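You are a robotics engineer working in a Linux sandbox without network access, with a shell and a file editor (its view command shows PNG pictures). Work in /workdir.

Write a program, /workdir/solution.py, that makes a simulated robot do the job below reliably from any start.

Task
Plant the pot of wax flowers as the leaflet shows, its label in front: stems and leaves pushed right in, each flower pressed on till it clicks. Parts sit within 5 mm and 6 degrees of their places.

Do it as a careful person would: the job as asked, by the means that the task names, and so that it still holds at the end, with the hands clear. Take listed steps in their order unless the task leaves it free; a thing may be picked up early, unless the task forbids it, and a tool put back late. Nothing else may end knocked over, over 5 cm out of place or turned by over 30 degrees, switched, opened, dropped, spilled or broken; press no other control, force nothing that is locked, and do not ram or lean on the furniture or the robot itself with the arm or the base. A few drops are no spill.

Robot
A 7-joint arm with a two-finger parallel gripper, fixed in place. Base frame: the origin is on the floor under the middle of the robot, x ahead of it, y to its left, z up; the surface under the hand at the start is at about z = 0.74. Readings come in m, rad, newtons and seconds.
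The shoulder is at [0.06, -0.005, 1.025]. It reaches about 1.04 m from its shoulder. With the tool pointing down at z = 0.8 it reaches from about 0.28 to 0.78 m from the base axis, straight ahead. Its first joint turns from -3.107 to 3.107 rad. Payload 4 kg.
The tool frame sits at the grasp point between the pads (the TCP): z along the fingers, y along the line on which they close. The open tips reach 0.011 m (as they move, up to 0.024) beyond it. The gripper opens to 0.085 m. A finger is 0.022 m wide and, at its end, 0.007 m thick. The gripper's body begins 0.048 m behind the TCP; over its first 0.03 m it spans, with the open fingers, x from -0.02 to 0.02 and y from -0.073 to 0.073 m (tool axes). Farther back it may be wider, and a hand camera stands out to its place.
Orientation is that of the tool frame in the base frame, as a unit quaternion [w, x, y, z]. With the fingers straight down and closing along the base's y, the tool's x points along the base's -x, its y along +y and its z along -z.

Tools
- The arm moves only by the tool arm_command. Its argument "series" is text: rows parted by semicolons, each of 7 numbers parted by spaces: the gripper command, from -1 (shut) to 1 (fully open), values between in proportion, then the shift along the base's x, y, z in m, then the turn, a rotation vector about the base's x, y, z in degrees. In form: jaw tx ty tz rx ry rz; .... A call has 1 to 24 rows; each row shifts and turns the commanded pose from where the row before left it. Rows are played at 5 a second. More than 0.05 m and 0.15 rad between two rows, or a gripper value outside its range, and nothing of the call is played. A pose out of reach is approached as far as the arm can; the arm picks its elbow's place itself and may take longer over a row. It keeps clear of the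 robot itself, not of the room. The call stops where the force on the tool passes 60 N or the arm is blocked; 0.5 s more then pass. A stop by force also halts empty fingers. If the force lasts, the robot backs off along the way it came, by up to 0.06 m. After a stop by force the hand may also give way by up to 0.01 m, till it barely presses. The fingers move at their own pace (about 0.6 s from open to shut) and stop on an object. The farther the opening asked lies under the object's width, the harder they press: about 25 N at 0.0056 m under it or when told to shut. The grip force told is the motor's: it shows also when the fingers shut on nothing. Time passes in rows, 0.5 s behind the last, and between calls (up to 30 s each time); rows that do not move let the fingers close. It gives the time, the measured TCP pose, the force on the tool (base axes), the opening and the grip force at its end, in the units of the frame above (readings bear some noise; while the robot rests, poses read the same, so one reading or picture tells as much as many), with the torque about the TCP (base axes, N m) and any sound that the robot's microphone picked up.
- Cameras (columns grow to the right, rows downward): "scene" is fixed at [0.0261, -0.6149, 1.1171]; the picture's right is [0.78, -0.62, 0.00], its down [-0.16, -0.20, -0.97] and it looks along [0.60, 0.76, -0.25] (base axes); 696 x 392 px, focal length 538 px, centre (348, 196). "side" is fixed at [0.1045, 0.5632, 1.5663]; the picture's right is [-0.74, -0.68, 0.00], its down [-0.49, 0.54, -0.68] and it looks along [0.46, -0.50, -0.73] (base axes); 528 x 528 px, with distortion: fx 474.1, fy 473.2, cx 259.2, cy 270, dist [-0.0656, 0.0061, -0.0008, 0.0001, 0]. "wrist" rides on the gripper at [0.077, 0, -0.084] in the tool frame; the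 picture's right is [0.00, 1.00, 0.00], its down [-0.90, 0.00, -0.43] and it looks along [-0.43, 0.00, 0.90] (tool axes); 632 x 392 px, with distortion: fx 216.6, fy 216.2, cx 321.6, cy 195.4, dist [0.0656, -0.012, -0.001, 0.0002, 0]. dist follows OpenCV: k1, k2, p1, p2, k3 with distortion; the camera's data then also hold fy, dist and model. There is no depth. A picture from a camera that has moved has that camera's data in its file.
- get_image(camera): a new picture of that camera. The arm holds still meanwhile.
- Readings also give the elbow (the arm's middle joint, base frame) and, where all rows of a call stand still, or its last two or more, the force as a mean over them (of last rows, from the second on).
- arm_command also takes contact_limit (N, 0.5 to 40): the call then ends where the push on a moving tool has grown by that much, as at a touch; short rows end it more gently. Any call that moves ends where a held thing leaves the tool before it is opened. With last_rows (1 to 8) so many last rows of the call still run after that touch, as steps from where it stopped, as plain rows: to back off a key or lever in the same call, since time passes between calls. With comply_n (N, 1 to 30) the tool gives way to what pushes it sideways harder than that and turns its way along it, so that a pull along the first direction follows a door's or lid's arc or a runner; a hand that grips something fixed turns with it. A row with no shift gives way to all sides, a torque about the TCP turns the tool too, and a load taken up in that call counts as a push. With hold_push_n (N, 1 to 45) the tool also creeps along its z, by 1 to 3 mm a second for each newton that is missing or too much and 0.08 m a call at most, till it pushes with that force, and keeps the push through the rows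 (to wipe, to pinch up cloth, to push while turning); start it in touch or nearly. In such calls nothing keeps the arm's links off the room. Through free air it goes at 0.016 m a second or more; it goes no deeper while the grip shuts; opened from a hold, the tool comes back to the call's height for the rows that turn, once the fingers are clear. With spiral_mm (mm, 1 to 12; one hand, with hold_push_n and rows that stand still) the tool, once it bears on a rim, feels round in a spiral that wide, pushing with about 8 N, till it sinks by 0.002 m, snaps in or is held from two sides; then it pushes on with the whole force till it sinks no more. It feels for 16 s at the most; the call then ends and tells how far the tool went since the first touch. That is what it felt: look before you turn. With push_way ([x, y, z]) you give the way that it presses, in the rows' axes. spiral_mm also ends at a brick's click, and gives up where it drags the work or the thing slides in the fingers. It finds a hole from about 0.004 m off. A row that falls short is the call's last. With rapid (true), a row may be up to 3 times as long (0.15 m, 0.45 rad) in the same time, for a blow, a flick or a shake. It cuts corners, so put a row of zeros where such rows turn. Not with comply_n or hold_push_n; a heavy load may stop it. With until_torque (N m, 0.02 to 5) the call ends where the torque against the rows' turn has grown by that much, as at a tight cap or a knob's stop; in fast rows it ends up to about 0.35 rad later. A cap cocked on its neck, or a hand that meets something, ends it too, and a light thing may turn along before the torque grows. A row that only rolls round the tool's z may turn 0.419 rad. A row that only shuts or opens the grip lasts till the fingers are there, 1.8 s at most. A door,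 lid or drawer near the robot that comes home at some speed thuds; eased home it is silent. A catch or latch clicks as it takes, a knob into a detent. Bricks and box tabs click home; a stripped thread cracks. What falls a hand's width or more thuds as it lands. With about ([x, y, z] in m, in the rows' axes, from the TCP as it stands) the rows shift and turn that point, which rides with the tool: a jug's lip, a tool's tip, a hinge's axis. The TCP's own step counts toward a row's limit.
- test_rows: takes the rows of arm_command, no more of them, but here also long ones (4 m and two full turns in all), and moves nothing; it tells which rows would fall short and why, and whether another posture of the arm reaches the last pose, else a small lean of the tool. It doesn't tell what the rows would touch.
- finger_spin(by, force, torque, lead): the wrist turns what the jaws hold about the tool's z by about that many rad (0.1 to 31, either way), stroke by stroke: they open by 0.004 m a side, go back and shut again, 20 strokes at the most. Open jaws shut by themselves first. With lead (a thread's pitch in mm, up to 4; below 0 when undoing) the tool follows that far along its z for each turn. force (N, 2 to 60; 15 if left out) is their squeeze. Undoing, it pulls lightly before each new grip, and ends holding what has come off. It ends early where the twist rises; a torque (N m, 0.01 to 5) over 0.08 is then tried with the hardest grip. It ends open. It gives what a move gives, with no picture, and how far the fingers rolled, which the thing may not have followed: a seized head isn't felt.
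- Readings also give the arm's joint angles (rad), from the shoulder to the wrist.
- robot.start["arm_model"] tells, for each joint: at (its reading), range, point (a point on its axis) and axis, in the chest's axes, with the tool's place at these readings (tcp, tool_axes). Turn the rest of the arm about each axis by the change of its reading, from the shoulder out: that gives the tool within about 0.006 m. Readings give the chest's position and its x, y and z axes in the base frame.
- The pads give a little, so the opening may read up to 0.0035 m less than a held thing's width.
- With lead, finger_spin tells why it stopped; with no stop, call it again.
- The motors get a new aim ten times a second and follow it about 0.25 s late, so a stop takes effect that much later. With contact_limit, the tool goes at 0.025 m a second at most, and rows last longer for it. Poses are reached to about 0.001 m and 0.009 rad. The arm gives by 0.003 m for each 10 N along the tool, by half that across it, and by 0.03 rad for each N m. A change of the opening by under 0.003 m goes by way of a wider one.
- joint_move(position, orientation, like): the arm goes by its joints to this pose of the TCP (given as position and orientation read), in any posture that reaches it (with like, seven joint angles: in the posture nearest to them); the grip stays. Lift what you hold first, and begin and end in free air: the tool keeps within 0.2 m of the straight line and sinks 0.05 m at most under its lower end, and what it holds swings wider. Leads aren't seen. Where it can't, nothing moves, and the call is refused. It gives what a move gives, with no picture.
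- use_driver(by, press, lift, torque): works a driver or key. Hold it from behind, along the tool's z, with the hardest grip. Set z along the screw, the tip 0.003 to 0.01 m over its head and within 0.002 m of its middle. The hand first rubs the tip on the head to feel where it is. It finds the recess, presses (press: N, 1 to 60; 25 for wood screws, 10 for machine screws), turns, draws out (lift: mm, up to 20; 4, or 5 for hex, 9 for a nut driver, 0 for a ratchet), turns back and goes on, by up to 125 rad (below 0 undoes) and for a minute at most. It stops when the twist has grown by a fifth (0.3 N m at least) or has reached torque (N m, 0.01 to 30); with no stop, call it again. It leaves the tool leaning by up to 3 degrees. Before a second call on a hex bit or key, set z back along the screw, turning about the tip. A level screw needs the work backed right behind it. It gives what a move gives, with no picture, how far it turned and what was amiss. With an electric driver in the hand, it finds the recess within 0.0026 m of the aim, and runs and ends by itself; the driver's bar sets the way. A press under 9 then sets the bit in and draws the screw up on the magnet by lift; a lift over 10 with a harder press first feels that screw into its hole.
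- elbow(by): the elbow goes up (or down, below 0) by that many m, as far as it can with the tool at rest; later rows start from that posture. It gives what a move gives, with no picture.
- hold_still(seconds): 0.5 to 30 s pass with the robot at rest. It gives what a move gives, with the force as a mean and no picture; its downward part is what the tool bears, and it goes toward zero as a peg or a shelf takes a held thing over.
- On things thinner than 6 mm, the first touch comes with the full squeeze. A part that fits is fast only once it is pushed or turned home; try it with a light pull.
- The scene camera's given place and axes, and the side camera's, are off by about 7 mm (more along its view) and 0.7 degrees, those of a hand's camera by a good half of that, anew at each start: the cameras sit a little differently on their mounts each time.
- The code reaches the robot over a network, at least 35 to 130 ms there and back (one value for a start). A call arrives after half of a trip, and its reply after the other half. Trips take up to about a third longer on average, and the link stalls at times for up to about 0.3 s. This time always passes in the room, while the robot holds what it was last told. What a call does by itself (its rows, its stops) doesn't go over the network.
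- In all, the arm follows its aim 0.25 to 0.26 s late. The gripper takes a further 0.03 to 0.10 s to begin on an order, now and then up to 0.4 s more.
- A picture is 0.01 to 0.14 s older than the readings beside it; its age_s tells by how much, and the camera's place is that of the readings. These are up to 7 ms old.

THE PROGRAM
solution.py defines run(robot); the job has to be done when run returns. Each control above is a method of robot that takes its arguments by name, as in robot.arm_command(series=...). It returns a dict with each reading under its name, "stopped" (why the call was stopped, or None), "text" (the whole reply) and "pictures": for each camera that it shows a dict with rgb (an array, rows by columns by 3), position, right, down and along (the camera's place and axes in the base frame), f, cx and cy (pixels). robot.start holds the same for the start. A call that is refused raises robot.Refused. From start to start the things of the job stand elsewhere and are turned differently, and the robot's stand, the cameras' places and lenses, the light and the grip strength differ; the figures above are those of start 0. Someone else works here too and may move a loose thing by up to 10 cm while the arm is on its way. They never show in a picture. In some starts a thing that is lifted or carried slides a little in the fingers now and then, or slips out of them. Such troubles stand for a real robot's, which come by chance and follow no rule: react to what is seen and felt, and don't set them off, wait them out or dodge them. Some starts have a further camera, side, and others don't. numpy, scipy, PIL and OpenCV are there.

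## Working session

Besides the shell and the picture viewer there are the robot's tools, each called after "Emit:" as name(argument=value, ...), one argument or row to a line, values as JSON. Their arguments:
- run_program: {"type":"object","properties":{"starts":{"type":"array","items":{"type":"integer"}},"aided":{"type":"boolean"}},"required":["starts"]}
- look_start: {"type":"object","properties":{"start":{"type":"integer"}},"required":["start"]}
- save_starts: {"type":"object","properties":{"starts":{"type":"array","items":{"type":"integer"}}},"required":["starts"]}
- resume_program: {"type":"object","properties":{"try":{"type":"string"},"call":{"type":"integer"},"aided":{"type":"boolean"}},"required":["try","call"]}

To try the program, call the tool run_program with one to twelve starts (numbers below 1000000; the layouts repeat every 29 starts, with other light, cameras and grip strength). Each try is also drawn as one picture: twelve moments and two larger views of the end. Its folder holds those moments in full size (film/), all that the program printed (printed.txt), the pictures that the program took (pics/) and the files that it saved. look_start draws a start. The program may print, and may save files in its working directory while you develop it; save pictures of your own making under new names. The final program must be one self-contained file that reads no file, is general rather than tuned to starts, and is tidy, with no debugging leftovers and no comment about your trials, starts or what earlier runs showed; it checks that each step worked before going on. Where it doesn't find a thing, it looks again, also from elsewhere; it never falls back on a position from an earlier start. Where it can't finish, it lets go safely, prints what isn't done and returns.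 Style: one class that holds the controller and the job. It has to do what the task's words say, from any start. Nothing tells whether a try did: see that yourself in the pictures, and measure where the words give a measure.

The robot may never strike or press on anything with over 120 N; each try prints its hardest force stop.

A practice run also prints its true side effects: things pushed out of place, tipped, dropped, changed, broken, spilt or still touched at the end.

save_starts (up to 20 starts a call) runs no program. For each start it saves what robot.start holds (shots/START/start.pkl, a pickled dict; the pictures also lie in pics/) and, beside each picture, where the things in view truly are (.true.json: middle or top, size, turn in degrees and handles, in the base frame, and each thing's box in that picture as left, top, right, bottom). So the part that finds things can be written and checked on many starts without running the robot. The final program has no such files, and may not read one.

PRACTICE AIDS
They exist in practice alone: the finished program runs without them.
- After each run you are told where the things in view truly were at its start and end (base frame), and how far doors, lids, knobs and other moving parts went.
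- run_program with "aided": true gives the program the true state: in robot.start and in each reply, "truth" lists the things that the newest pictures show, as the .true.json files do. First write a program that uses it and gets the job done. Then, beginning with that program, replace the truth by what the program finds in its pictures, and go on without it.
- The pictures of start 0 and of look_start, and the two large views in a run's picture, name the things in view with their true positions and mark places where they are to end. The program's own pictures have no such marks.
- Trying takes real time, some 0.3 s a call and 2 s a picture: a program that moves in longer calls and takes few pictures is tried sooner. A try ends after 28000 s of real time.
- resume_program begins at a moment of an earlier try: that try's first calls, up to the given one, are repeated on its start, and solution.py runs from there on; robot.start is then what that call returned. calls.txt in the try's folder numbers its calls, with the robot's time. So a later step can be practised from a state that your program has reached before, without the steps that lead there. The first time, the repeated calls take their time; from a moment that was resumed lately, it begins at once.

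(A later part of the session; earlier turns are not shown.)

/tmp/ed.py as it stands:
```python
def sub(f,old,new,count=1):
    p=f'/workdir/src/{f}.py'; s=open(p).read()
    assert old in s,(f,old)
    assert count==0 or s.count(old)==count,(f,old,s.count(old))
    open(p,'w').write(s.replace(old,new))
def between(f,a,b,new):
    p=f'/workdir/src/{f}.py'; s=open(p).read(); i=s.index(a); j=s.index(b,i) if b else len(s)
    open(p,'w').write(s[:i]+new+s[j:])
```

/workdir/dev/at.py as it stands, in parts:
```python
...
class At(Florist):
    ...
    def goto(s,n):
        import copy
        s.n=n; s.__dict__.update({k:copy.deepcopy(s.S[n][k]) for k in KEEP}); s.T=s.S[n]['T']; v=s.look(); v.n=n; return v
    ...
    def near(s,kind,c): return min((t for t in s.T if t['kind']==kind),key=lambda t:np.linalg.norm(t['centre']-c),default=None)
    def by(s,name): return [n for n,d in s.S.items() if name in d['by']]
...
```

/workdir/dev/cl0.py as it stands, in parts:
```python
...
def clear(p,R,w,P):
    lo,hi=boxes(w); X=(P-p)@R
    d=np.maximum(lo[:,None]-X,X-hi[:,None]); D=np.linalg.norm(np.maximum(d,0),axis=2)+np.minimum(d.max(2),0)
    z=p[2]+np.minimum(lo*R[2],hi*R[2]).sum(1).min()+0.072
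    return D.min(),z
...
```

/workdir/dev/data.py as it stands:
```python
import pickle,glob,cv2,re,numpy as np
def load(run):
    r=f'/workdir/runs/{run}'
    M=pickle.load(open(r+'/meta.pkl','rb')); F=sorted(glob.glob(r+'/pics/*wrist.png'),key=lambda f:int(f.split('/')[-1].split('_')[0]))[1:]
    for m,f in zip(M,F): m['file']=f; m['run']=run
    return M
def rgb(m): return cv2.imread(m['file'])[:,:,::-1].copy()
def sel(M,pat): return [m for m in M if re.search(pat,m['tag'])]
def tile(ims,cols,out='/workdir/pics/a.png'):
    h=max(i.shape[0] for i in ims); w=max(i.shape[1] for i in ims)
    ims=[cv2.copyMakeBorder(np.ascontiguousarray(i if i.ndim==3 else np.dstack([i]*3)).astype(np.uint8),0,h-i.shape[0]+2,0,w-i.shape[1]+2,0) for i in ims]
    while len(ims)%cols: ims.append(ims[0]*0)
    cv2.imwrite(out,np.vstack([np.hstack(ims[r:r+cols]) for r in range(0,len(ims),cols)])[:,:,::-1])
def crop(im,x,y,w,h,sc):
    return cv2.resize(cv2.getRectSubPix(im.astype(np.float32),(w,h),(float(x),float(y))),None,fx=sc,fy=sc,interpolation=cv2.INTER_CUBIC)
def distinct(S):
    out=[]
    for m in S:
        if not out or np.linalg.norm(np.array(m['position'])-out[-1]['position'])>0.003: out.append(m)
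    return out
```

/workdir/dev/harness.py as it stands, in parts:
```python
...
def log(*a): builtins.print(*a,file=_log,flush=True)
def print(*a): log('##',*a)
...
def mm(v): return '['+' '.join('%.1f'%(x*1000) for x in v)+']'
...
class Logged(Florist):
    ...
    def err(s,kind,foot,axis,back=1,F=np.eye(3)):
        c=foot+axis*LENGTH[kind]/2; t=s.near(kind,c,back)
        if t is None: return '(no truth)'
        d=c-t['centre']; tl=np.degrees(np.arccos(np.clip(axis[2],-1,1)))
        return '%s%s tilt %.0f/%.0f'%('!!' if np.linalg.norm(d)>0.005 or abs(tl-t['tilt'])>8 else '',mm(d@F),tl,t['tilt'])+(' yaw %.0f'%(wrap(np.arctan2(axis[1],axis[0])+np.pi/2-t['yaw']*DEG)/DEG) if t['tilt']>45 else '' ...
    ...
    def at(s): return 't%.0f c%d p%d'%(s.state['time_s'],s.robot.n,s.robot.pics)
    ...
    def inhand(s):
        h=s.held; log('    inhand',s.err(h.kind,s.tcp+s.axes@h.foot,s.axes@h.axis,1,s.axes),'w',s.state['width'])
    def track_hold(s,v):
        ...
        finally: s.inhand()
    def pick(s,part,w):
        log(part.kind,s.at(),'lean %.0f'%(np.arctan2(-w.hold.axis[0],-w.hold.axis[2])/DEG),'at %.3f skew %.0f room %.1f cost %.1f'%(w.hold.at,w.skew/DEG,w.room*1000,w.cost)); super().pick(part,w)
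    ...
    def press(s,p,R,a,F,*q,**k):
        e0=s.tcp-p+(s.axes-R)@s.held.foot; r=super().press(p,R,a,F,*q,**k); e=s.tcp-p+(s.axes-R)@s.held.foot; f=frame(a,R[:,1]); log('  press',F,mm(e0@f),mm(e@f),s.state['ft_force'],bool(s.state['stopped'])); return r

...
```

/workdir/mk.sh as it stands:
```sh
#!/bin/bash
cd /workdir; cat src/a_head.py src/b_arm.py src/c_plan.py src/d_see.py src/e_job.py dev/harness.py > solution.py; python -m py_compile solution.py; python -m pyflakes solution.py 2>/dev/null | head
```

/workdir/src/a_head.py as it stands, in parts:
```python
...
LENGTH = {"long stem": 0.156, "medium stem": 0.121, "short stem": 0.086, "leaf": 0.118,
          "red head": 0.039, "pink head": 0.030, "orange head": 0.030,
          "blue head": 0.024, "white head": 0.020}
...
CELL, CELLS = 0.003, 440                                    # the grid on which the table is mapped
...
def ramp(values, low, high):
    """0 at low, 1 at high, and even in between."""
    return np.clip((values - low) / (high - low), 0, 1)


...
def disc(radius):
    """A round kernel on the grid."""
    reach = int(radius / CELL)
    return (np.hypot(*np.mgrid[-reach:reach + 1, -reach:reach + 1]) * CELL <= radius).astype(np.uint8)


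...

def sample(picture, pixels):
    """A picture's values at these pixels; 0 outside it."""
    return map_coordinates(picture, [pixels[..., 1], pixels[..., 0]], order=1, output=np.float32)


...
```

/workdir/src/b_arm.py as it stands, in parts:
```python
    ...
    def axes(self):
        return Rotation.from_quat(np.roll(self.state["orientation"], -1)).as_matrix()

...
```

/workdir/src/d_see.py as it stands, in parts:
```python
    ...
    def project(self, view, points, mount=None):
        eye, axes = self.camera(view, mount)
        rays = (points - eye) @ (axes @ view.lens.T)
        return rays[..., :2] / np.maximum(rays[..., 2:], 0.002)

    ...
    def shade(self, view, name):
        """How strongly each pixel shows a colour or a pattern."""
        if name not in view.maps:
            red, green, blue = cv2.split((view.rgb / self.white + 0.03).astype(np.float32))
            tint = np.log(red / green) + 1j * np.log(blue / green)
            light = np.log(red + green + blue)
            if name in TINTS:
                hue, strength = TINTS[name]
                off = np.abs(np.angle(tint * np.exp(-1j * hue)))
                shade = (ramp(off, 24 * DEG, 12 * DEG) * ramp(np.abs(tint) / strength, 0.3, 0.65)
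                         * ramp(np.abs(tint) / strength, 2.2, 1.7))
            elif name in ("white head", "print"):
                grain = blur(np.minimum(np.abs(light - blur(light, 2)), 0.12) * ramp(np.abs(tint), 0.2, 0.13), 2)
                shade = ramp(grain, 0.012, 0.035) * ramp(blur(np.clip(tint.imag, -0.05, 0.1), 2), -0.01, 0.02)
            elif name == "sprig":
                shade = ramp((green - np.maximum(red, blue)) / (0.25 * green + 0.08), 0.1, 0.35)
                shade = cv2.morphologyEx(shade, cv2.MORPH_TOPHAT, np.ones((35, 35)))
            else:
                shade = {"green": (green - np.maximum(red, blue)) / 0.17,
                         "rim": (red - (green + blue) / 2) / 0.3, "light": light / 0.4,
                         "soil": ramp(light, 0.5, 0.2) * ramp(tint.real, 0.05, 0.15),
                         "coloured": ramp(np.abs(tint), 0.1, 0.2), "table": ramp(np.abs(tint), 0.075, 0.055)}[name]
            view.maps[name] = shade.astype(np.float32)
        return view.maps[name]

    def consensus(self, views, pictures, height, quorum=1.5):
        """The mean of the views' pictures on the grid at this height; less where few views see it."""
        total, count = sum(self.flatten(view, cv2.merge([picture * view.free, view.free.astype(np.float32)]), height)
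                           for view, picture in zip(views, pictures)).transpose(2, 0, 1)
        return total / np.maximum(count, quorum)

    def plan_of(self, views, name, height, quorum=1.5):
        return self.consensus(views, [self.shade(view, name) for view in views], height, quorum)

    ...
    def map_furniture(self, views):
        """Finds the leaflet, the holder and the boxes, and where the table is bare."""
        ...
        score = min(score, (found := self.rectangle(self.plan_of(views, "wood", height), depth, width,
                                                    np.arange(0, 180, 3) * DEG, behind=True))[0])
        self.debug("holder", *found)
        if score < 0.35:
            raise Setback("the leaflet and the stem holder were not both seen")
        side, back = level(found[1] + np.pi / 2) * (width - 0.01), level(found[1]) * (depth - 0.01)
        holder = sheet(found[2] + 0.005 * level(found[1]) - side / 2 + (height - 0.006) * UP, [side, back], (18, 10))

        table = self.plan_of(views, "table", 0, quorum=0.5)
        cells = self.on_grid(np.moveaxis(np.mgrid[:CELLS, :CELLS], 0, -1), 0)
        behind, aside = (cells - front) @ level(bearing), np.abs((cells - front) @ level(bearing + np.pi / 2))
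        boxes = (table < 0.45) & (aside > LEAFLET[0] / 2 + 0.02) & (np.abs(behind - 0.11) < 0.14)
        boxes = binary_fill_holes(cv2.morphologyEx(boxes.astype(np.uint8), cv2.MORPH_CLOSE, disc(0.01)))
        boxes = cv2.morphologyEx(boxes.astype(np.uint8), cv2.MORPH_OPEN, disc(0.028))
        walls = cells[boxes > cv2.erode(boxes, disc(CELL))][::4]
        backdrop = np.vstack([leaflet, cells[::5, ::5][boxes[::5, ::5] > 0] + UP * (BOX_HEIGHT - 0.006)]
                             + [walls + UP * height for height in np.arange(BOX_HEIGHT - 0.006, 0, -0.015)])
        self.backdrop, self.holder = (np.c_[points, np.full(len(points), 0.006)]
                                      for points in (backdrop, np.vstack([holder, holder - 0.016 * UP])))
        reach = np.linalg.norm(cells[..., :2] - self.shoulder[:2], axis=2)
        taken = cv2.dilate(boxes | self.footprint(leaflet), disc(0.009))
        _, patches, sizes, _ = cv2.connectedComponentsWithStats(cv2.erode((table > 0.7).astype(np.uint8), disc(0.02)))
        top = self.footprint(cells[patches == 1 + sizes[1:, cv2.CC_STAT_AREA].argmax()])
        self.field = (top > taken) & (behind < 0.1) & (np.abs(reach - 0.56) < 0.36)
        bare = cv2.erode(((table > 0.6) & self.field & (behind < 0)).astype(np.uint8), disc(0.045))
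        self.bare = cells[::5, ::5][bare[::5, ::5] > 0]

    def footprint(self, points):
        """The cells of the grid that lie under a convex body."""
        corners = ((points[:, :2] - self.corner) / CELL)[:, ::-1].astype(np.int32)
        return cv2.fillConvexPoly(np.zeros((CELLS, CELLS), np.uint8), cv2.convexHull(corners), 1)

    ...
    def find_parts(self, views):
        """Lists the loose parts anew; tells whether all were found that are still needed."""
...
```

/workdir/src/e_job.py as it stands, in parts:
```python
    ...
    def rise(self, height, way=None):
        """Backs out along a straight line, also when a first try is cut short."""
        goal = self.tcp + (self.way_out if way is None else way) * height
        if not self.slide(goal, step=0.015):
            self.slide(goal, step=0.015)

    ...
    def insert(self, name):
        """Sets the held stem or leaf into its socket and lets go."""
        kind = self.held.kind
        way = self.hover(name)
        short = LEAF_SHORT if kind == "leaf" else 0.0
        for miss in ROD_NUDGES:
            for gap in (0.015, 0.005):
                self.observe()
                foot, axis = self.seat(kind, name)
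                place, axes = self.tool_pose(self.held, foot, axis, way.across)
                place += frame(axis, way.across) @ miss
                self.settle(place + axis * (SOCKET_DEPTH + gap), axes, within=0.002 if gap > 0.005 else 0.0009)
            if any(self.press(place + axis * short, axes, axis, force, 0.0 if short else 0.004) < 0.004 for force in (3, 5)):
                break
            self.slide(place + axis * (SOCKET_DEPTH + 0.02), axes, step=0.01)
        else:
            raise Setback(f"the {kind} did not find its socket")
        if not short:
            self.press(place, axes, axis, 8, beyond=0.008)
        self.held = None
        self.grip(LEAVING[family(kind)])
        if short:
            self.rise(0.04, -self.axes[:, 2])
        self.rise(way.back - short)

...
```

View /workdir/pics/a.png

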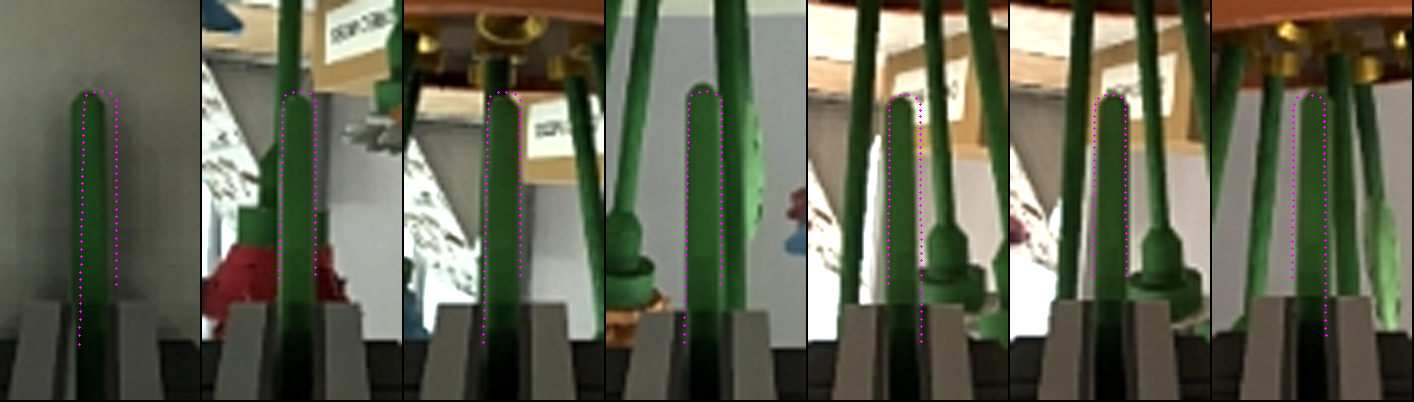

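```bash
cd /workdir; cat > /tmp/t4.py <<'E'
exec(open('dev/at.py').read())
s=At('028_start16')
V=[s.goto(n) for n in range(2,14)]
s.goto(14); 
for v in V: v.maps.clear()
print([(p.kind,p.foot.round(3)) for p in s.loose])
T={}
for n in range(2,14):
    for t in s.S[n]['T']:
        if 'head' in t['kind']: T[t['kind']]=t['centre']
print(T)
def dbg(*a):
    if 'head' in a[0]: print(a)
s.debug=dbg
s.find_parts(V)
ims=[]
for v in V:
    c=s.project(v,np.array(T['orange head']))
    if 30<c[0]<600 and 20<c[1]<370: ims.append(crop(v.rgb,*c,90,90,4).clip(0,255))
tile(ims[:8],4)
E
python /tmp/t4.py
```

```text
[('long stem', array([0.608, 0.445, 0.746])), ('medium stem', array([0.594, 0.397, 0.746])), ('medium stem', array([0.58 , 0.349, 0.746])), ('short stem', array([0.533, 0.389, 0.746])), ('short stem', array([0.519, 0.34 , 0.746])), ('leaf', array([ 0.642, -0.026,  0.745])), ('leaf', array([0.527, 0.142, 0.745])), ('pink head', array([0.462, 0.037, 0.74 ])), ('orange head', array([ 0.361, -0.001,  0.74 ])), ('red head', array([ 0.566, -0.189,  0.74 ])), ('white head', array([ 0.718, -0.093,  0.74 ]))]
{'pink head': [0.462, 0.037, 0.755], 'blue head': [0.441, -0.295, 0.752], 'orange head': [0.344, -0.01, 0.755], 'white head': [0.717, -0.092, 0.75], 'red head': [0.565, -0.189, 0.759]}
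('blue head', np.float64(-0.006521288692951202), np.float32(0.0))
('pink head', np.float64(0.985229257106781), np.float32(0.942029))
('orange head', np.float64(0.29121846294403075), np.float32(0.1))
('red head', np.float64(0.9064372215270996), np.float32(0.8518894))
('white head', np.float64(0.9272114071846008), np.float32(0.8038746))
```

View /workdir/pics/a.png

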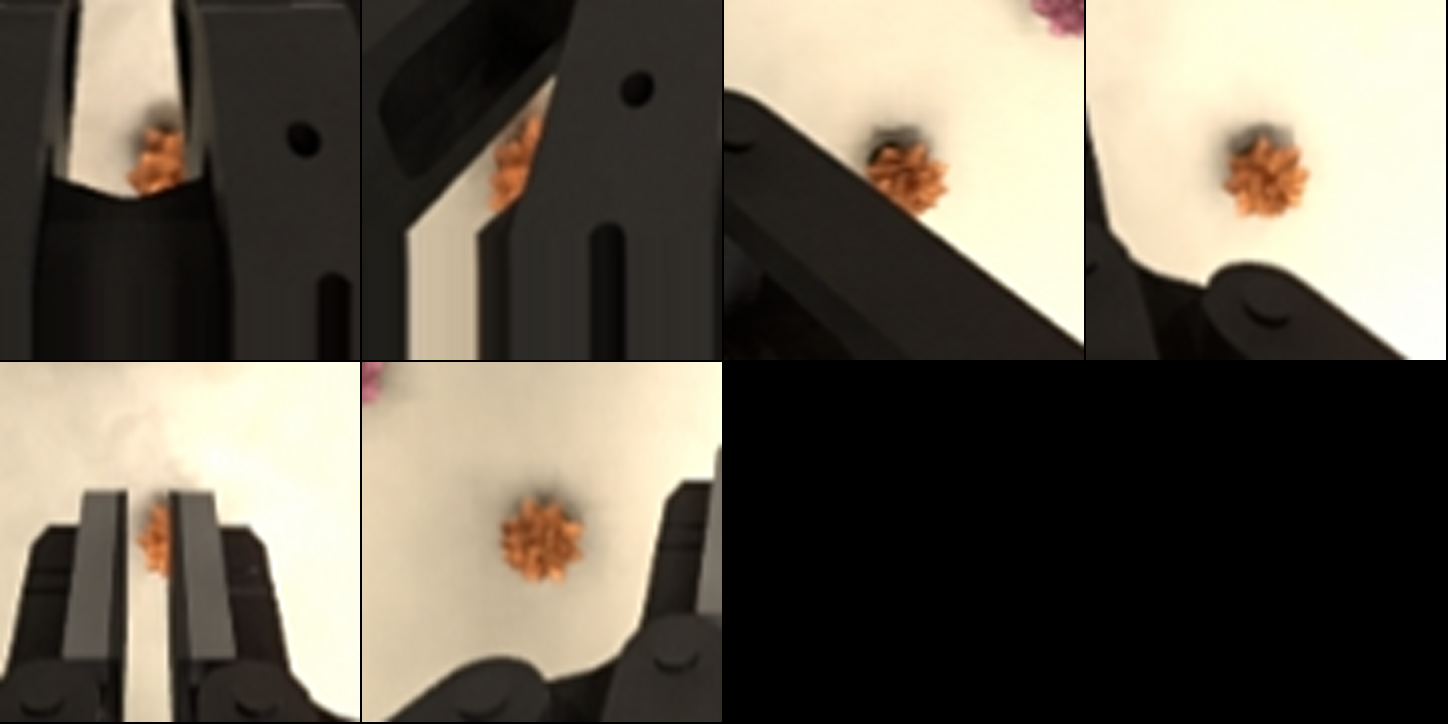

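```bash
cd /workdir; cat > /tmp/t4.py <<'E'
exec(open('dev/at.py').read())
s=At('028_start16')
V=[s.goto(n) for n in range(2,14)]
s.goto(14); print(s.white)
for v in V: v.maps.clear()
rgb=np.dstack([s.consensus(V,[v.rgb[...,k] for v in V],0,.5) for k in range(3)])
tab=s.plan_of(V,'table',0,.5)
tile([rgb.clip(0,255)[::-1,::-1],(tab*255)[::-1,::-1],(s.field*255)[::-1,::-1],V[9].rgb.clip(0,255)[:,96:536],V[10].rgb.clip(0,255)[:,96:536],V[11].rgb.clip(0,255)[:,96:536]],3)
E
python /tmp/t4.py
```

```text
[206.9658 189.6073 159.2637]
```

View /workdir/pics/a.png

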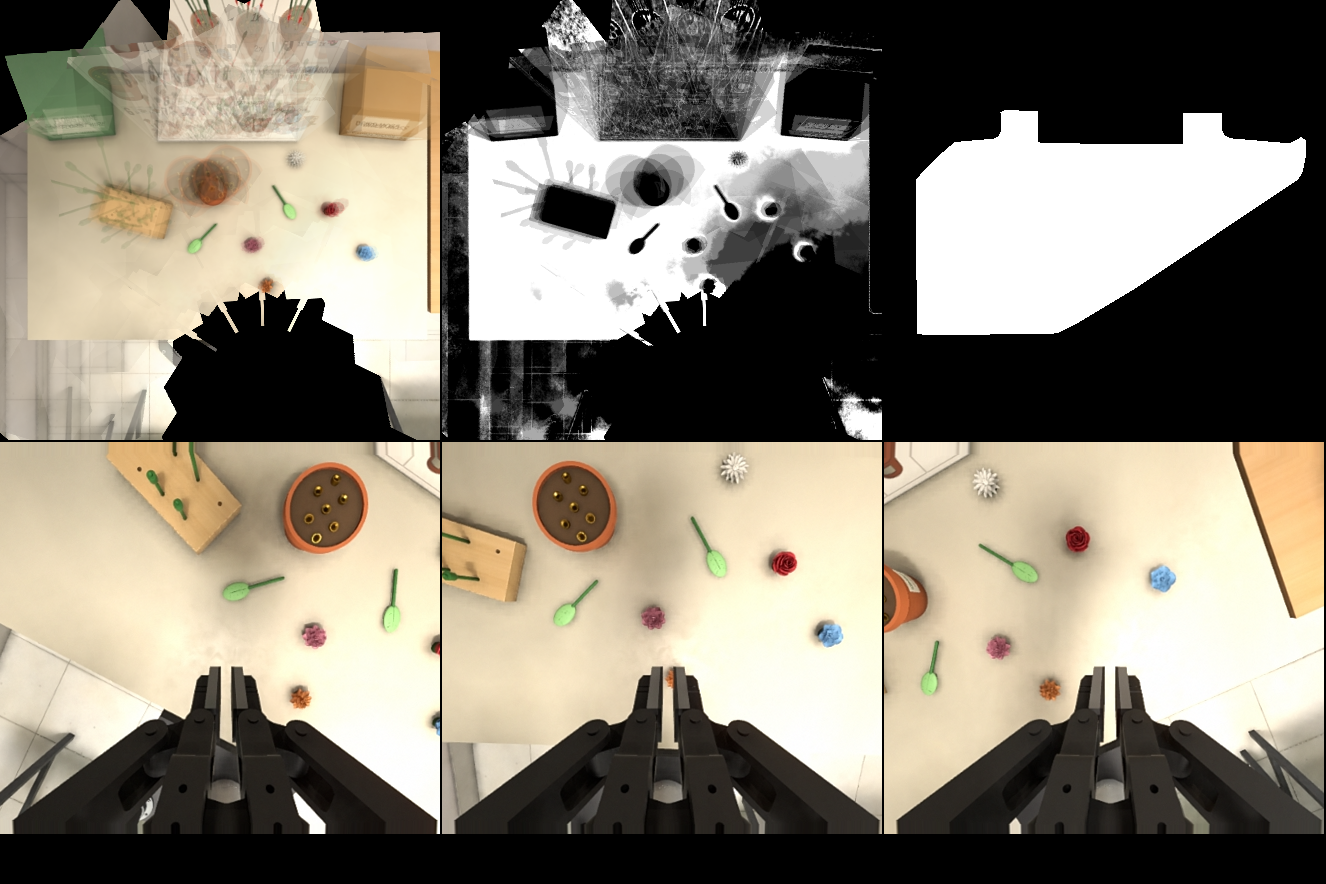

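```bash
cd /workdir; python - <<'E'
exec(open('/tmp/ed.py').read())
sub('d_see','''"coloured": ramp(np.abs(tint), 0.1, 0.2), "table": ramp(np.abs(tint), 0.075, 0.055)}[name]''',
'''"coloured": ramp(np.abs(tint), 0.1, 0.2), "bare": ramp(np.abs(tint), 0.075, 0.055),
                         "table": ramp(np.abs(tint) - 0.6 * np.maximum(light - 1.13, 0), 0.075, 0.055)}[name]''')
sub('d_see','''        table = self.plan_of(views, "table", 0, quorum=0.5)
''','''        table, bare = (self.plan_of(views, name, 0, quorum=0.5) for name in ("table", "bare"))    # with and without glare
''')
sub('d_see','((table > 0.6) & self.field','((bare > 0.6) & self.field')
sub('e_job','''            if any(self.press(place + axis * short, axes, axis, force, 0.0 if short else 0.004) < 0.004 for force in (3, 5)):
''','''            if any(self.press(place + axis * short, axes, axis, force, 0.0 if short else 0.004) < (0.004 if short else 0.008)
                   for force in (3, 5)):
''')
E
(python dev/rp.py 028_start2 028_start4 028_start9 & python dev/rp.py 028_start10 028_start18 028_start19; wait) >/dev/null
cat > /tmp/t5.py <<'E'
exec(open('dev/at.py').read())
import sys
ims=[]
for run in sys.argv[2:]:
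    s=At(run); N=[n for n in s.by('survey') if 'overlook' in s.S[n]['by'] and 'seek_pot' not in s.S[n]['by']][:12]
    V=[s.goto(n) for n in N]; s.goto(N[-1]+1)
    for v in V: v.maps.clear()
    s.map_furniture(V); r=s.find_parts(V)
    T=sum([s.S[n]['T'] for n in N],[]); s.T=T
    e=[np.linalg.norm(p.foot+p.axis*LENGTH[p.kind]/2-s.near(p.kind,p.foot+p.axis*LENGTH[p.kind]/2)['centre']) for p in s.loose]
    print(run,r,round(max(e)*1000,1))
    rgb=np.dstack([s.consensus(V,[v.rgb[...,k] for v in V],0,.5) for k in range(3)]).clip(0,255).astype(np.uint8).copy()
    cv2.drawContours(rgb,cv2.findContours(s.field.astype(np.uint8),cv2.RETR_LIST,cv2.CHAIN_APPROX_NONE)[0],-1,(255,0,0),1)
    for q in ((s.bare[:,:2]-s.corner)/CELL).astype(int): rgb[q[0],q[1]]=(0,0,255)
    for q in ((s.backdrop[:,:2]-s.corner)/CELL).astype(int).clip(0,439): rgb[q[0],q[1]]=(255,0,255)
    ims.append(cv2.resize(rgb[::-1,::-1],None,fx=.8,fy=.8,interpolation=cv2.INTER_AREA))
tile(ims,4,sys.argv[1])
E
(python /tmp/t5.py /tmp/a1.png 028_start{1,2,4,5,6,9,10,12} > /tmp/o1 & python /tmp/t5.py /tmp/a2.png 028_start{13,16,18,19} 027_start{0,32,44,57} > /tmp/o2; wait); cat /tmp/o1 /tmp/o2 | tr '\n' ';'; python -c "
import cv2,numpy as np; cv2.imwrite('/workdir/pics/a.png',np.vstack([cv2.imread('/tmp/a1.png'),cv2.imread('/tmp/a2.png')]))"
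```

```text
028_start1 True 3.0;028_start2 True 1.7;028_start4 True 2.1;028_start5 True 1.9;028_start6 True 2.7;028_start9 True 3.1;028_start10 True 1.4;028_start12 True 1.5;028_start13 True 3.2;028_start16 True 1.3;028_start18 True 1.1;028_start19 True 2.1;027_start0 True 2.7;Traceback (most recent call last):
  File "/tmp/t5.py", line 8, in <module>
    s.map_furniture(V); r=s.find_parts(V)
    ~~~~~~~~~~~~~~~^^^
  File "all", line 913, in map_furniture
  File "all", line 228, in outward
TypeError: 'NoneType' object is not subscriptable
[ WARN:0@0.023] global loadsave.cpp:275 findDecoder imread_('/tmp/a2.png'): can't open/read file: check file path/integrity
Traceback (most recent call last):
  File "<string>", line 2, in <module>
    import cv2,numpy as np; cv2.imwrite('/workdir/pics/a.png',np.vstack([cv2.imread('/tmp/a1.png'),cv2.imread('/tmp/a2.png')]))
                                                              ~~~~~~~~~^^^^^^^^^^^^^^^^^^^^^^^^^^^^^^^^^^^^^^^^^^^^^^^^^^^^^^^
ValueError: all the input arrays must have same number of dimensions, but the array at index 0 has 3 dimension(s) and the array at index 1 has 2 dimension(s)
```

View /workdir/pics/a.png

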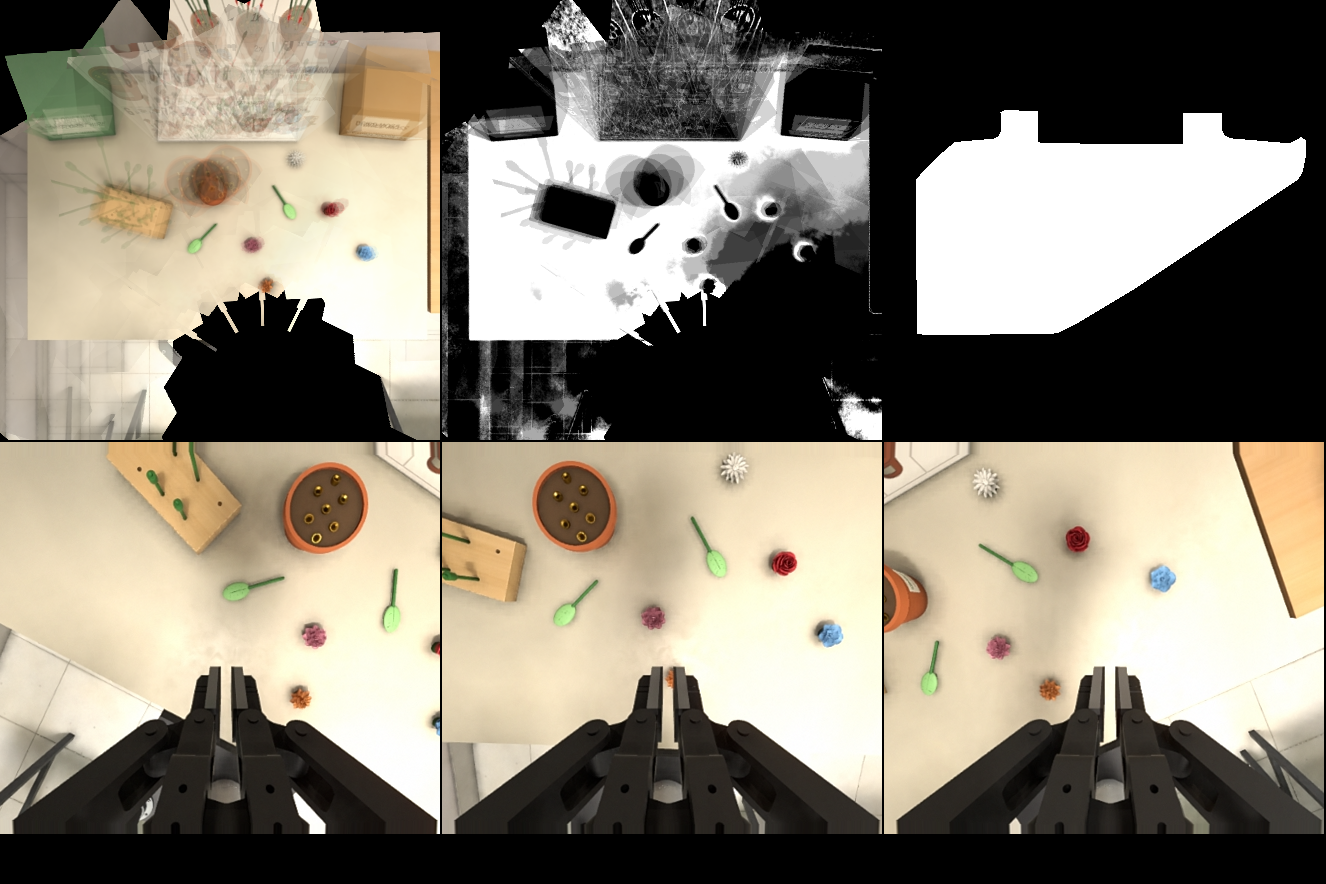

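View /tmp/a1.png

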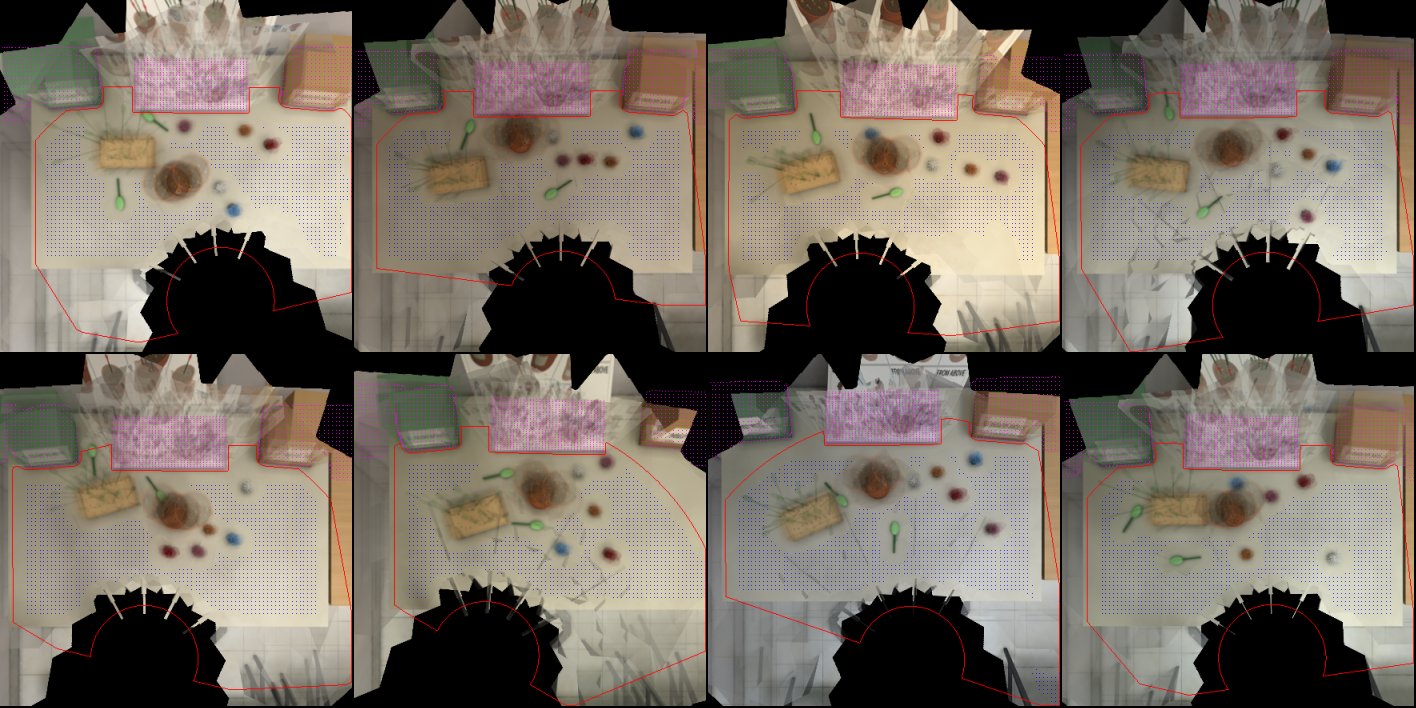

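```bash
cd /workdir; python - <<'E'
exec(open('/tmp/ed.py').read())
between('d_see','        _, patches, sizes, _ = cv2.conn','    def footprint','''        top = self.footprint(cells[largest_patch(cv2.erode((table > 0.7).astype(np.uint8), disc(0.02)))])
        self.field = (top > taken) & (behind < 0.1) & (reach > 0.2) & (reach < 0.98)
        bare = ((bare > 0.6) & self.field & (behind < 0)).astype(np.uint8)
        bare = cv2.erode(largest_patch(cv2.morphologyEx(bare, cv2.MORPH_OPEN, disc(0.012))).astype(np.uint8), disc(0.045))
        self.bare = cells[::5, ::5][bare[::5, ::5] > 0]

''')
sub('a_head','''def sample(picture''','''def largest_patch(mask):
    _, patches, sizes, _ = cv2.connectedComponentsWithStats(mask)
    return patches == 1 + sizes[1:, cv2.CC_STAT_AREA].argmax()


def sample(picture''')
s=open('/workdir/dev/harness.py').read()
s=s.replace("""h=s.held; log('    inhand',s.err(h.kind,s.tcp+s.axes@h.foot,s.axes@h.axis,1,s.axes),'w',s.state['width'])""",
"""h=s.held; t=s.near(h.kind,s.tcp); dr=''
        if t is not None:
            c=(t['centre']-s.tcp)@s.axes; tl=t['tilt']-np.degrees(np.arccos(np.clip((s.axes@h.first_axis)[2],-1,1)))
            if not hasattr(h,'c0'): h.c0=c
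            if np.linalg.norm(c-h.c0)>0.002 or abs(tl)>4: dr='TRUE DRIFT %s %.0f'%(mm(c-h.c0),tl)
        log('    inhand',s.err(h.kind,s.tcp+s.axes@h.foot,s.axes@h.axis,1,s.axes),'w',s.state['width'],dr)""")
s=s.replace("""    def pick(s,part,w):""","""    def rise(s,*a):
        if s.held is not None and not hasattr(s.held,'c0') and hasattr(s.held,'view'):
            t=s.near(s.held.kind,s.tcp)
            if t is not None: s.held.c0=(t['centre']-s.tcp)@s.axes
        super().rise(*a)
    def pick(s,part,w):""")
open('/workdir/dev/harness.py','w').write(s)
E
python /tmp/t5.py /tmp/a1.png 028_start{10,16,9,19} | tr '\n' ';'; ./mk.sh
```

```text
028_start10 True 1.4;028_start16 True 1.3;028_start9 True 3.1;028_start19 True 2.1;
```

Emit:
run_program(
  starts=[16,13],
  aided=true,
)

```text
start 16: the program ran to its end; ended at 1020 s after 742 calls; force stops 3, the hardest at 81 N; side effects: none; picture: runs/029_start16/film.png
truly, at the start (base frame, m): clay flower pot middle [0.625, 0.154, 0.777], turned 14.0 degrees; short stem middle [0.534, 0.389, 0.789], turned -106.0 degrees; short stem middle [0.52, 0.341, 0.789], turned -106.0 degrees; medium stem middle [0.594, 0.398, 0.806], turned -106.0 degrees; medium stem middle [0.581, 0.349, 0.806], turned -106.0 degrees; long stem middle [0.61, 0.446, 0.824], turned -106.0 degrees; leaf pick middle [0.592, -0.057, 0.745], turned -57.0 degrees; leaf pick middle [0.485, 0.184, 0.745], turned -134.0 degrees; pink peony head middle [0.462, 0.037, 0.755], turned -113.0 degrees; blue blossom head middle [0.441, -0.295, 0.752], turned -39.0 degrees; orange succulent head middle [0.344, -0.01, 0.755], turned 125.0 degrees; white daisy head middle [0.717, -0.092, 0.75], turned -85.0 degrees;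 red rose head middle [0.565, -0.189, 0.759], turned 30.0 degrees; stem holder middle [0.56, 0.381, 0.756], turned -106.0 degrees
truly, at the end (base frame, m): clay flower pot middle [0.635, 0.158, 0.777], turned -79.0 degrees; short stem middle [0.617, 0.131, 0.824], turned 163.0 degrees; short stem middle [0.608, 0.176, 0.824], turned -113.0 degrees; medium stem middle [0.666, 0.137, 0.841], turned -113.0 degrees; medium stem middle [0.656, 0.189, 0.841], turned -136.0 degrees; long stem middle [0.634, 0.16, 0.86], turned -116.0 degrees; leaf pick middle [0.646, 0.104, 0.838], turned 101.0 degrees; leaf pick middle [0.625, 0.212, 0.838], turned -78.0 degrees; pink peony head middle [0.596, 0.185, 0.875], turned -76.0 degrees; blue blossom head middle [0.61, 0.119, 0.871], turned -37.0 degrees; orange succulent head middle [0.667, 0.205, 0.908], turned 86.0 degrees; white daisy head middle [0.681, 0.127, 0.903], turned 11.0 degrees; red rose head middle [0.633, 0.162, 0.951], turned 70.0 degrees; flower pot leaflet middle [0.869, 0.11, 0.873], turned -90.0 degrees; stem holder middle [0.56, 0.381, 0.756], turned -106.0 degrees

start 13: the program ran to its end; ended at 1857 s after 1171 calls; force stops 0; side effects: none; picture: runs/029_start13/film.png
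truly, at the start (base frame, m): clay flower pot middle [0.63, 0.233, 0.777], turned 10.0 degrees; short stem middle [0.493, 0.425, 0.789], turned -92.0 degrees; short stem middle [0.491, 0.375, 0.789], turned -92.0 degrees; medium stem middle [0.549, 0.448, 0.806], turned -92.0 degrees; medium stem middle [0.548, 0.398, 0.806], turned -92.0 degrees; long stem middle [0.553, 0.498, 0.824], turned -92.0 degrees; leaf pick middle [0.666, 0.374, 0.745], turned -72.0 degrees; leaf pick middle [0.699, 0.526, 0.745], turned -20.0 degrees; pink peony head middle [0.431, -0.155, 0.755], turned -136.0 degrees; blue blossom head middle [0.56, 0.049, 0.752], turned 160.0 degrees; orange succulent head middle [0.664, -0.019, 0.755], turned 59.0 degrees; white daisy head middle [0.451, 0.207, 0.75], turned -7.0 degrees; red rose head middle [0.575, -0.095, 0.759], turned -45.0 degrees
truly, at the end (base frame, m): clay flower pot middle [0.639, 0.239, 0.777], turned -72.0 degrees; short stem middle [0.624, 0.21, 0.824], turned -174.0 degrees; short stem middle [0.61, 0.253, 0.824], turned -88.0 degrees; medium stem middle [0.672, 0.222, 0.841], turned -112.0 degrees; medium stem middle [0.655, 0.272, 0.841], turned -123.0 degrees; long stem middle [0.639, 0.241, 0.86], turned -103.0 degrees; leaf pick middle [0.666, 0.374, 0.745], turned -72.0 degrees; leaf pick middle [0.759, 0.477, 0.745], turned -34.0 degrees; pink peony head middle [0.597, 0.26, 0.875], turned -35.0 degrees; blue blossom head middle [0.618, 0.198, 0.872], turned 150.0 degrees; orange succulent head middle [0.664, 0.289, 0.908], turned 59.0 degrees; white daisy head middle [0.687, 0.215, 0.903], turned 73.0 degrees; red rose head middle [0.641, 0.244, 0.951], turned -45.0 degrees; flower pot leaflet middle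 [0.869, 0.21, 0.873], turned -90.0 degrees; stem holder middle [0.521, 0.424, 0.756], turned -92.0 degrees
```

```bash
cd /workdir; for n in 16 13; do echo "== $n"; grep -n -E '##|!!|refused|DRIFT|END' runs/029_start$n/log.txt | cut -c1-150; done
```

```text
== 16
183:## Setback: the pink head did not click.
274:    inhand [-1.5 -0.7 1.4] tilt 25/27 w 0.0061 TRUE DRIFT [1.3 0.6 -1.7] 1
276:    inhand [-1.3 -0.5 1.7] tilt 25/27 w 0.0061 TRUE DRIFT [1.0 0.4 -2.0] 1
311:  !! stop t938 c689 p180 the force on the tool passed its limit at 65 N (the readings are from after the stop); the
312:## Setback: the arm was stopped on its way.
314:  !! stop t940 c691 p180 the force on the tool passed its limit at 81 N (the readings are from after the stop); the
315:## Setback: the arm was stopped on its way.
317:  refused joint_move it found no way there; nothing moved
318:  !! stop t942 c694 p180 the force on the tool passed its limit at 67 N (the readings are from after the stop); the
319:## Setback: the arm was stopped on its way.
331:## The pot is planted.
332:END t1020 c742 p191
== 13
204:    tracked !![14.3 -53.7 12.0] tilt 90/90 yaw 12 0.00 moved 0.4 t674 c480 p136
205:## Setback: the leaf is not where it was.
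213:## Setback: the pot could not be measured.
223:## Setback: the pot could not be measured.
233:## Setback: the pot could not be measured.
243:## Setback: the pot could not be measured.
253:## Setback: the pot could not be measured.
263:## Setback: the pot could not be measured.
273:## Setback: the pot could not be measured.
283:## Setback: the pot could not be measured.
293:## Setback: the pot could not be measured.
303:## Setback: the pot could not be measured.
313:## Setback: the pot could not be measured.
323:## Setback: the pot could not be measured.
333:## Setback: the pot could not be measured.
335:## Not done: leaf (left); leaf (right).
336:END t1857 c1171 p353
```

```bash
cd /workdir; sed -n 150,200p runs/029_start16/log.txt | grep -v '^    pot ' | cut -c1-130; echo ...; sed -n 298,332p runs/029_start16/log.txt | cut -c1-150; echo; sed -n 200,224p runs/029_start13/log.txt | cut -c1-150; sed -n 684,698p runs/029_start16/calls.txt | cut -c1-220
```

```text
    stem top short stem 0.87 top off [-1.4 1.0 -0.1] err [1.2 0.1 0.5] tilt 15/16 t424 c324 p96
  press 4 [-0.1 0.4 11.1] [-0.6 -0.8 2.3] [0.7, 0.5, 1.4] True
  press 8 [-0.6 -0.8 2.3] [-0.7 -2.3 2.2] [-0.4, 1.4, 2.3] True
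  press 14 [-0.7 -2.3 2.2] [0.4 -3.0 0.8] [-2.0, 2.4, 13.9] False
    drift 1.4 0.22
    inhand [1.1 0.8 -0.0] tilt 14/17 w 0.0404 
    stem top short stem 0.85 top off [-1.2 1.9 -0.1] err [0.8 -0.9 0.5] tilt 15/16 t433 c332 p97
  press 4 [-0.4 -0.2 10.9] [-1.5 -0.4 7.2] [0.0, -1.3, 0.7] True
    drift 1.5 0.22
    inhand [0.8 0.8 0.2] tilt 14/17 w 0.0404 
    stem top short stem 0.84 top off [-1.2 2.2 -0.1] err [0.8 -0.7 0.5] tilt 15/16 t438 c338 p98
  press 4 [0.2 -0.8 11.9] [0.5 -1.8 7.4] [-0.3, 1.0, 1.6] True
    drift 1.6 0.21
    inhand [1.3 0.2 -0.5] tilt 14/16 w 0.0404 
    stem top short stem 0.86 top off [-1.2 2.1 -0.1] err [0.6 -0.4 0.5] tilt 15/16 t444 c344 p99
  press 4 [0.1 -0.1 11.5] [0.7 0.1 1.9] [-0.1, 0.9, 1.2] True
  press 8 [0.7 0.1 1.9] [1.7 -0.8 1.7] [-1.8, 1.3, 2.4] True
  press 14 [1.7 -0.8 1.7] [0.3 -2.7 0.9] [-2.1, 3.0, 13.5] False
    drift 1.5 0.22
    inhand [0.9 0.4 0.6] tilt 14/17 w 0.0404 
    stem top short stem 0.85 top off [-1.1 1.9 -0.1] err [0.9 -0.9 0.5] tilt 15/16 t452 c351 p100
  press 4 [-0.4 0.2 10.8] [-0.7 0.5 7.6] [-0.4, 0.6, 1.6] True
    drift 1.6 0.22
    inhand [0.8 1.1 -0.0] tilt 14/17 w 0.0404 
    stem top short stem 0.86 top off [-1.1 2.3 -0.1] err [1.0 -0.4 0.6] tilt 15/16 t457 c357 p101
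  press 4 [0.3 0.3 10.7] [0.2 -0.6 1.8] [-0.1, 0.8, 2.3] True
  press 8 [0.2 -0.6 1.8] [-0.8 -1.0 1.6] [-0.5, 0.5, 2.6] True
  press 14 [-0.8 -1.0 1.6] [0.8 -2.6 0.7] [-1.5, 3.0, 13.5] False
## Setback: the pink head did not click.
   t465 c364 p101
  set down [0.452 0.388 0.74 ] [0. 0. 1.] t467 c365 p101
  press 2 [1.0 -1.4 20.6] [0.6 1.1 1.8] [0.1, -0.1, -0.2] True
  inspected pink head True [1.2 -0.5 0.0] tilt 0/0 0.91 3 t512 c381 p104
    verify short stem 0.85 top off [2.4 1.3 0.7] err [-0.7 -0.5 -0.0] tilt 16/16 t530 c389 p106
pink head t530 c389 p106 lean 0 at 0.019 skew 0 room 34.5 cost 0.0
    tracked [1.1 0.5 0.0] tilt 0/0 0.95 moved 0.7 t535 c393 p107
    tracked [1.3 -0.1 -0.0] tilt 0/0 0.96 moved 0.2 t537 c396 p108
    tracked [0.9 0.0 -0.0] tilt 0/0 0.92 moved 0.4 t540 c400 p109
    drift -0.6 0.39
    inhand [1.3 1.3 -0.2] tilt 0/2 w 0.0416 
    drift -0.7 0.40
    inhand [0.9 1.3 0.1] tilt 14/13 w 0.0416 
  fit front left room 17.8 cost 0.0
    drift -0.8 0.38
...
  fit right room 13.4 cost 2.1
    pot [0.3 0.6 -0.7] -0.1 0.73 t912 c664 p177
    inhand [0.6 1.4 -0.2] tilt 25/25 w 0.0058 
    pot [-0.2 1.7 -0.7] -0.1 0.75 t914 c667 p178
    inhand [0.3 0.6 0.0] tilt 25/24 w 0.0058 
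  press 3 [-0.5 0.9 21.1] [-0.8 0.0 13.3] [0.5, 0.3, 0.3] True
  press 5 [-0.8 0.0 13.3] [0.0 -0.5 14.0] [0.6, 0.4, -0.4] True
    pot [-0.1 1.8 -0.7] -0.1 0.73 t920 c674 p179
    inhand [0.7 0.9 -0.4] tilt 25/23 w 0.0058 
    pot [-0.1 2.6 -0.7] -0.1 0.79 t922 c677 p180
    inhand [0.4 1.0 -0.5] tilt 25/23 w 0.0058 
  press 3 [0.1 -0.0 21.0] [0.5 0.4 13.1] [0.3, 0.2, 0.7] True
  press 5 [0.5 0.4 13.1] [0.2 1.0 1.3] [-1.0, -0.4, 0.1] False
  !! stop t938 c689 p180 the force on the tool passed its limit at 65 N (the readings are from after the stop); the
## Setback: the arm was stopped on its way.
   t938 c689 p180
  !! stop t940 c691 p180 the force on the tool passed its limit at 81 N (the readings are from after the stop); the
## Setback: the arm was stopped on its way.
   t940 c691 p180
  refused joint_move it found no way there; nothing moved
  !! stop t942 c694 p180 the force on the tool passed its limit at 67 N (the readings are from after the stop); the
## Setback: the arm was stopped on its way.
   t942 c694 p180
    blade leaf 0.75 top off [10.0 -0.1 16.6] err [-0.5 0.1 1.8] tilt 30/28 t960 c706 p183
  blade error -85.4 proud 17.1 ('true yaw 88', '[1.0 -5.1 15.1]')
    pot [0.7 0.1 -0.7] -0.1 0.65 t967 c710 p184
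    blade leaf 0.94 top off [3.0 0.1 1.3] err [0.2 0.1 0.3] tilt 27/26 t991 c728 p187
  blade error 0.7 proud 1.4 ('true yaw 0', '[0.2 -1.1 1.1]')
    verify blue head 0.93 top off [3.0 0.5 0.9] err [-1.5 -0.3 0.2] tilt 16/16 t1017 c740 p191
    verify pink head 0.85 top off [2.8 0.0 0.8] err [-1.8 0.1 -1.1] tilt 16/16 t1017 c740 p191
    verify white head 0.66 top off [5.6 0.3 1.3] err [0.8 0.6 0.6] tilt 17/16 t1017 c740 p191
    verify orange head 0.82 top off [3.0 0.2 1.0] err [-1.8 -0.1 0.0] tilt 15/16 t1017 c740 p191
    verify red head 0.83 top off [-4.5 -1.7 0.3] err [0.3 0.3 -0.1] tilt 2/2 t1017 c740 p191
## The pot is planted.
END t1020 c742 p191

  press 4 [0.3 0.1 10.7] [0.2 -0.3 1.1] [0.6, 0.9, 1.2] True
    verify red head 0.82 top off [-3.9 2.8 0.3] err [0.1 -0.7 0.2] tilt 2/2 t658 c472 p134
leaf t658 c472 p134 lean 50 at 0.058 skew 0 room 20.9 cost 0.0
    tracked [-0.3 0.3 -0.2] tilt 90/90 yaw 1 0.96 moved 1.8 t673 c478 p135
    tracked !![14.3 -53.7 12.0] tilt 90/90 yaw 12 0.00 moved 0.4 t674 c480 p136
## Setback: the leaf is not where it was.
   t674 c480 p136
    pot score [0.35 0.04]
    leaflet 0.77
    holder 0.82
 found 2 True t723 c516 p148 12 views
    leaf True [0.794 0.527 0.745] [1.2 1.5 0.0] tilt 90/90 yaw -1
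    leaf True [0.724 0.394 0.745] [1.7 1.1 0.0] tilt 90/90 yaw 0
## Setback: the pot could not be measured.
   t733 c519 p149
    pot score [0.21 0.05]
  pot fit [0.1 0.5 -0.9] 0.0 [0.78 0.74 0.94] [-0.0 -0.2 -2.5 1.6 -2.4 -0.4] t765 c535 p153
    pot score [0.38 0.01]
    leaflet 0.78
    holder 0.80
 found 2 True t817 c571 p165 12 views
    leaf True [0.793 0.527 0.745] [0.8 1.9 0.0] tilt 90/90 yaw -1
    leaf True [0.723 0.394 0.745] [1.3 1.6 0.0] tilt 90/90 yaw 0
## Setback: the pot could not be measured.
   t827 c574 p166
684 928.8 s arm_command
685 930.1 s arm_command
686 931.1 s arm_command
687 932.2 s joint_move
688 935.0 s joint_move
689 937.5 s joint_move
690 938.3 s arm_command
691 939.8 s joint_move
692 940.6 s arm_command
693 942.2 s joint_move
694 943.0 s arm_command
695 945.7 s joint_move
696 948.4 s joint_move
697 951.1 s joint_move
698 951.8 s joint_move
```

```bash
cd /workdir; (timeout 500 python dev/rp.py 029_start16 & timeout 500 python dev/rp.py 029_start13; wait)
```

```text
029_start16 191 60
029_start13 353 80
```

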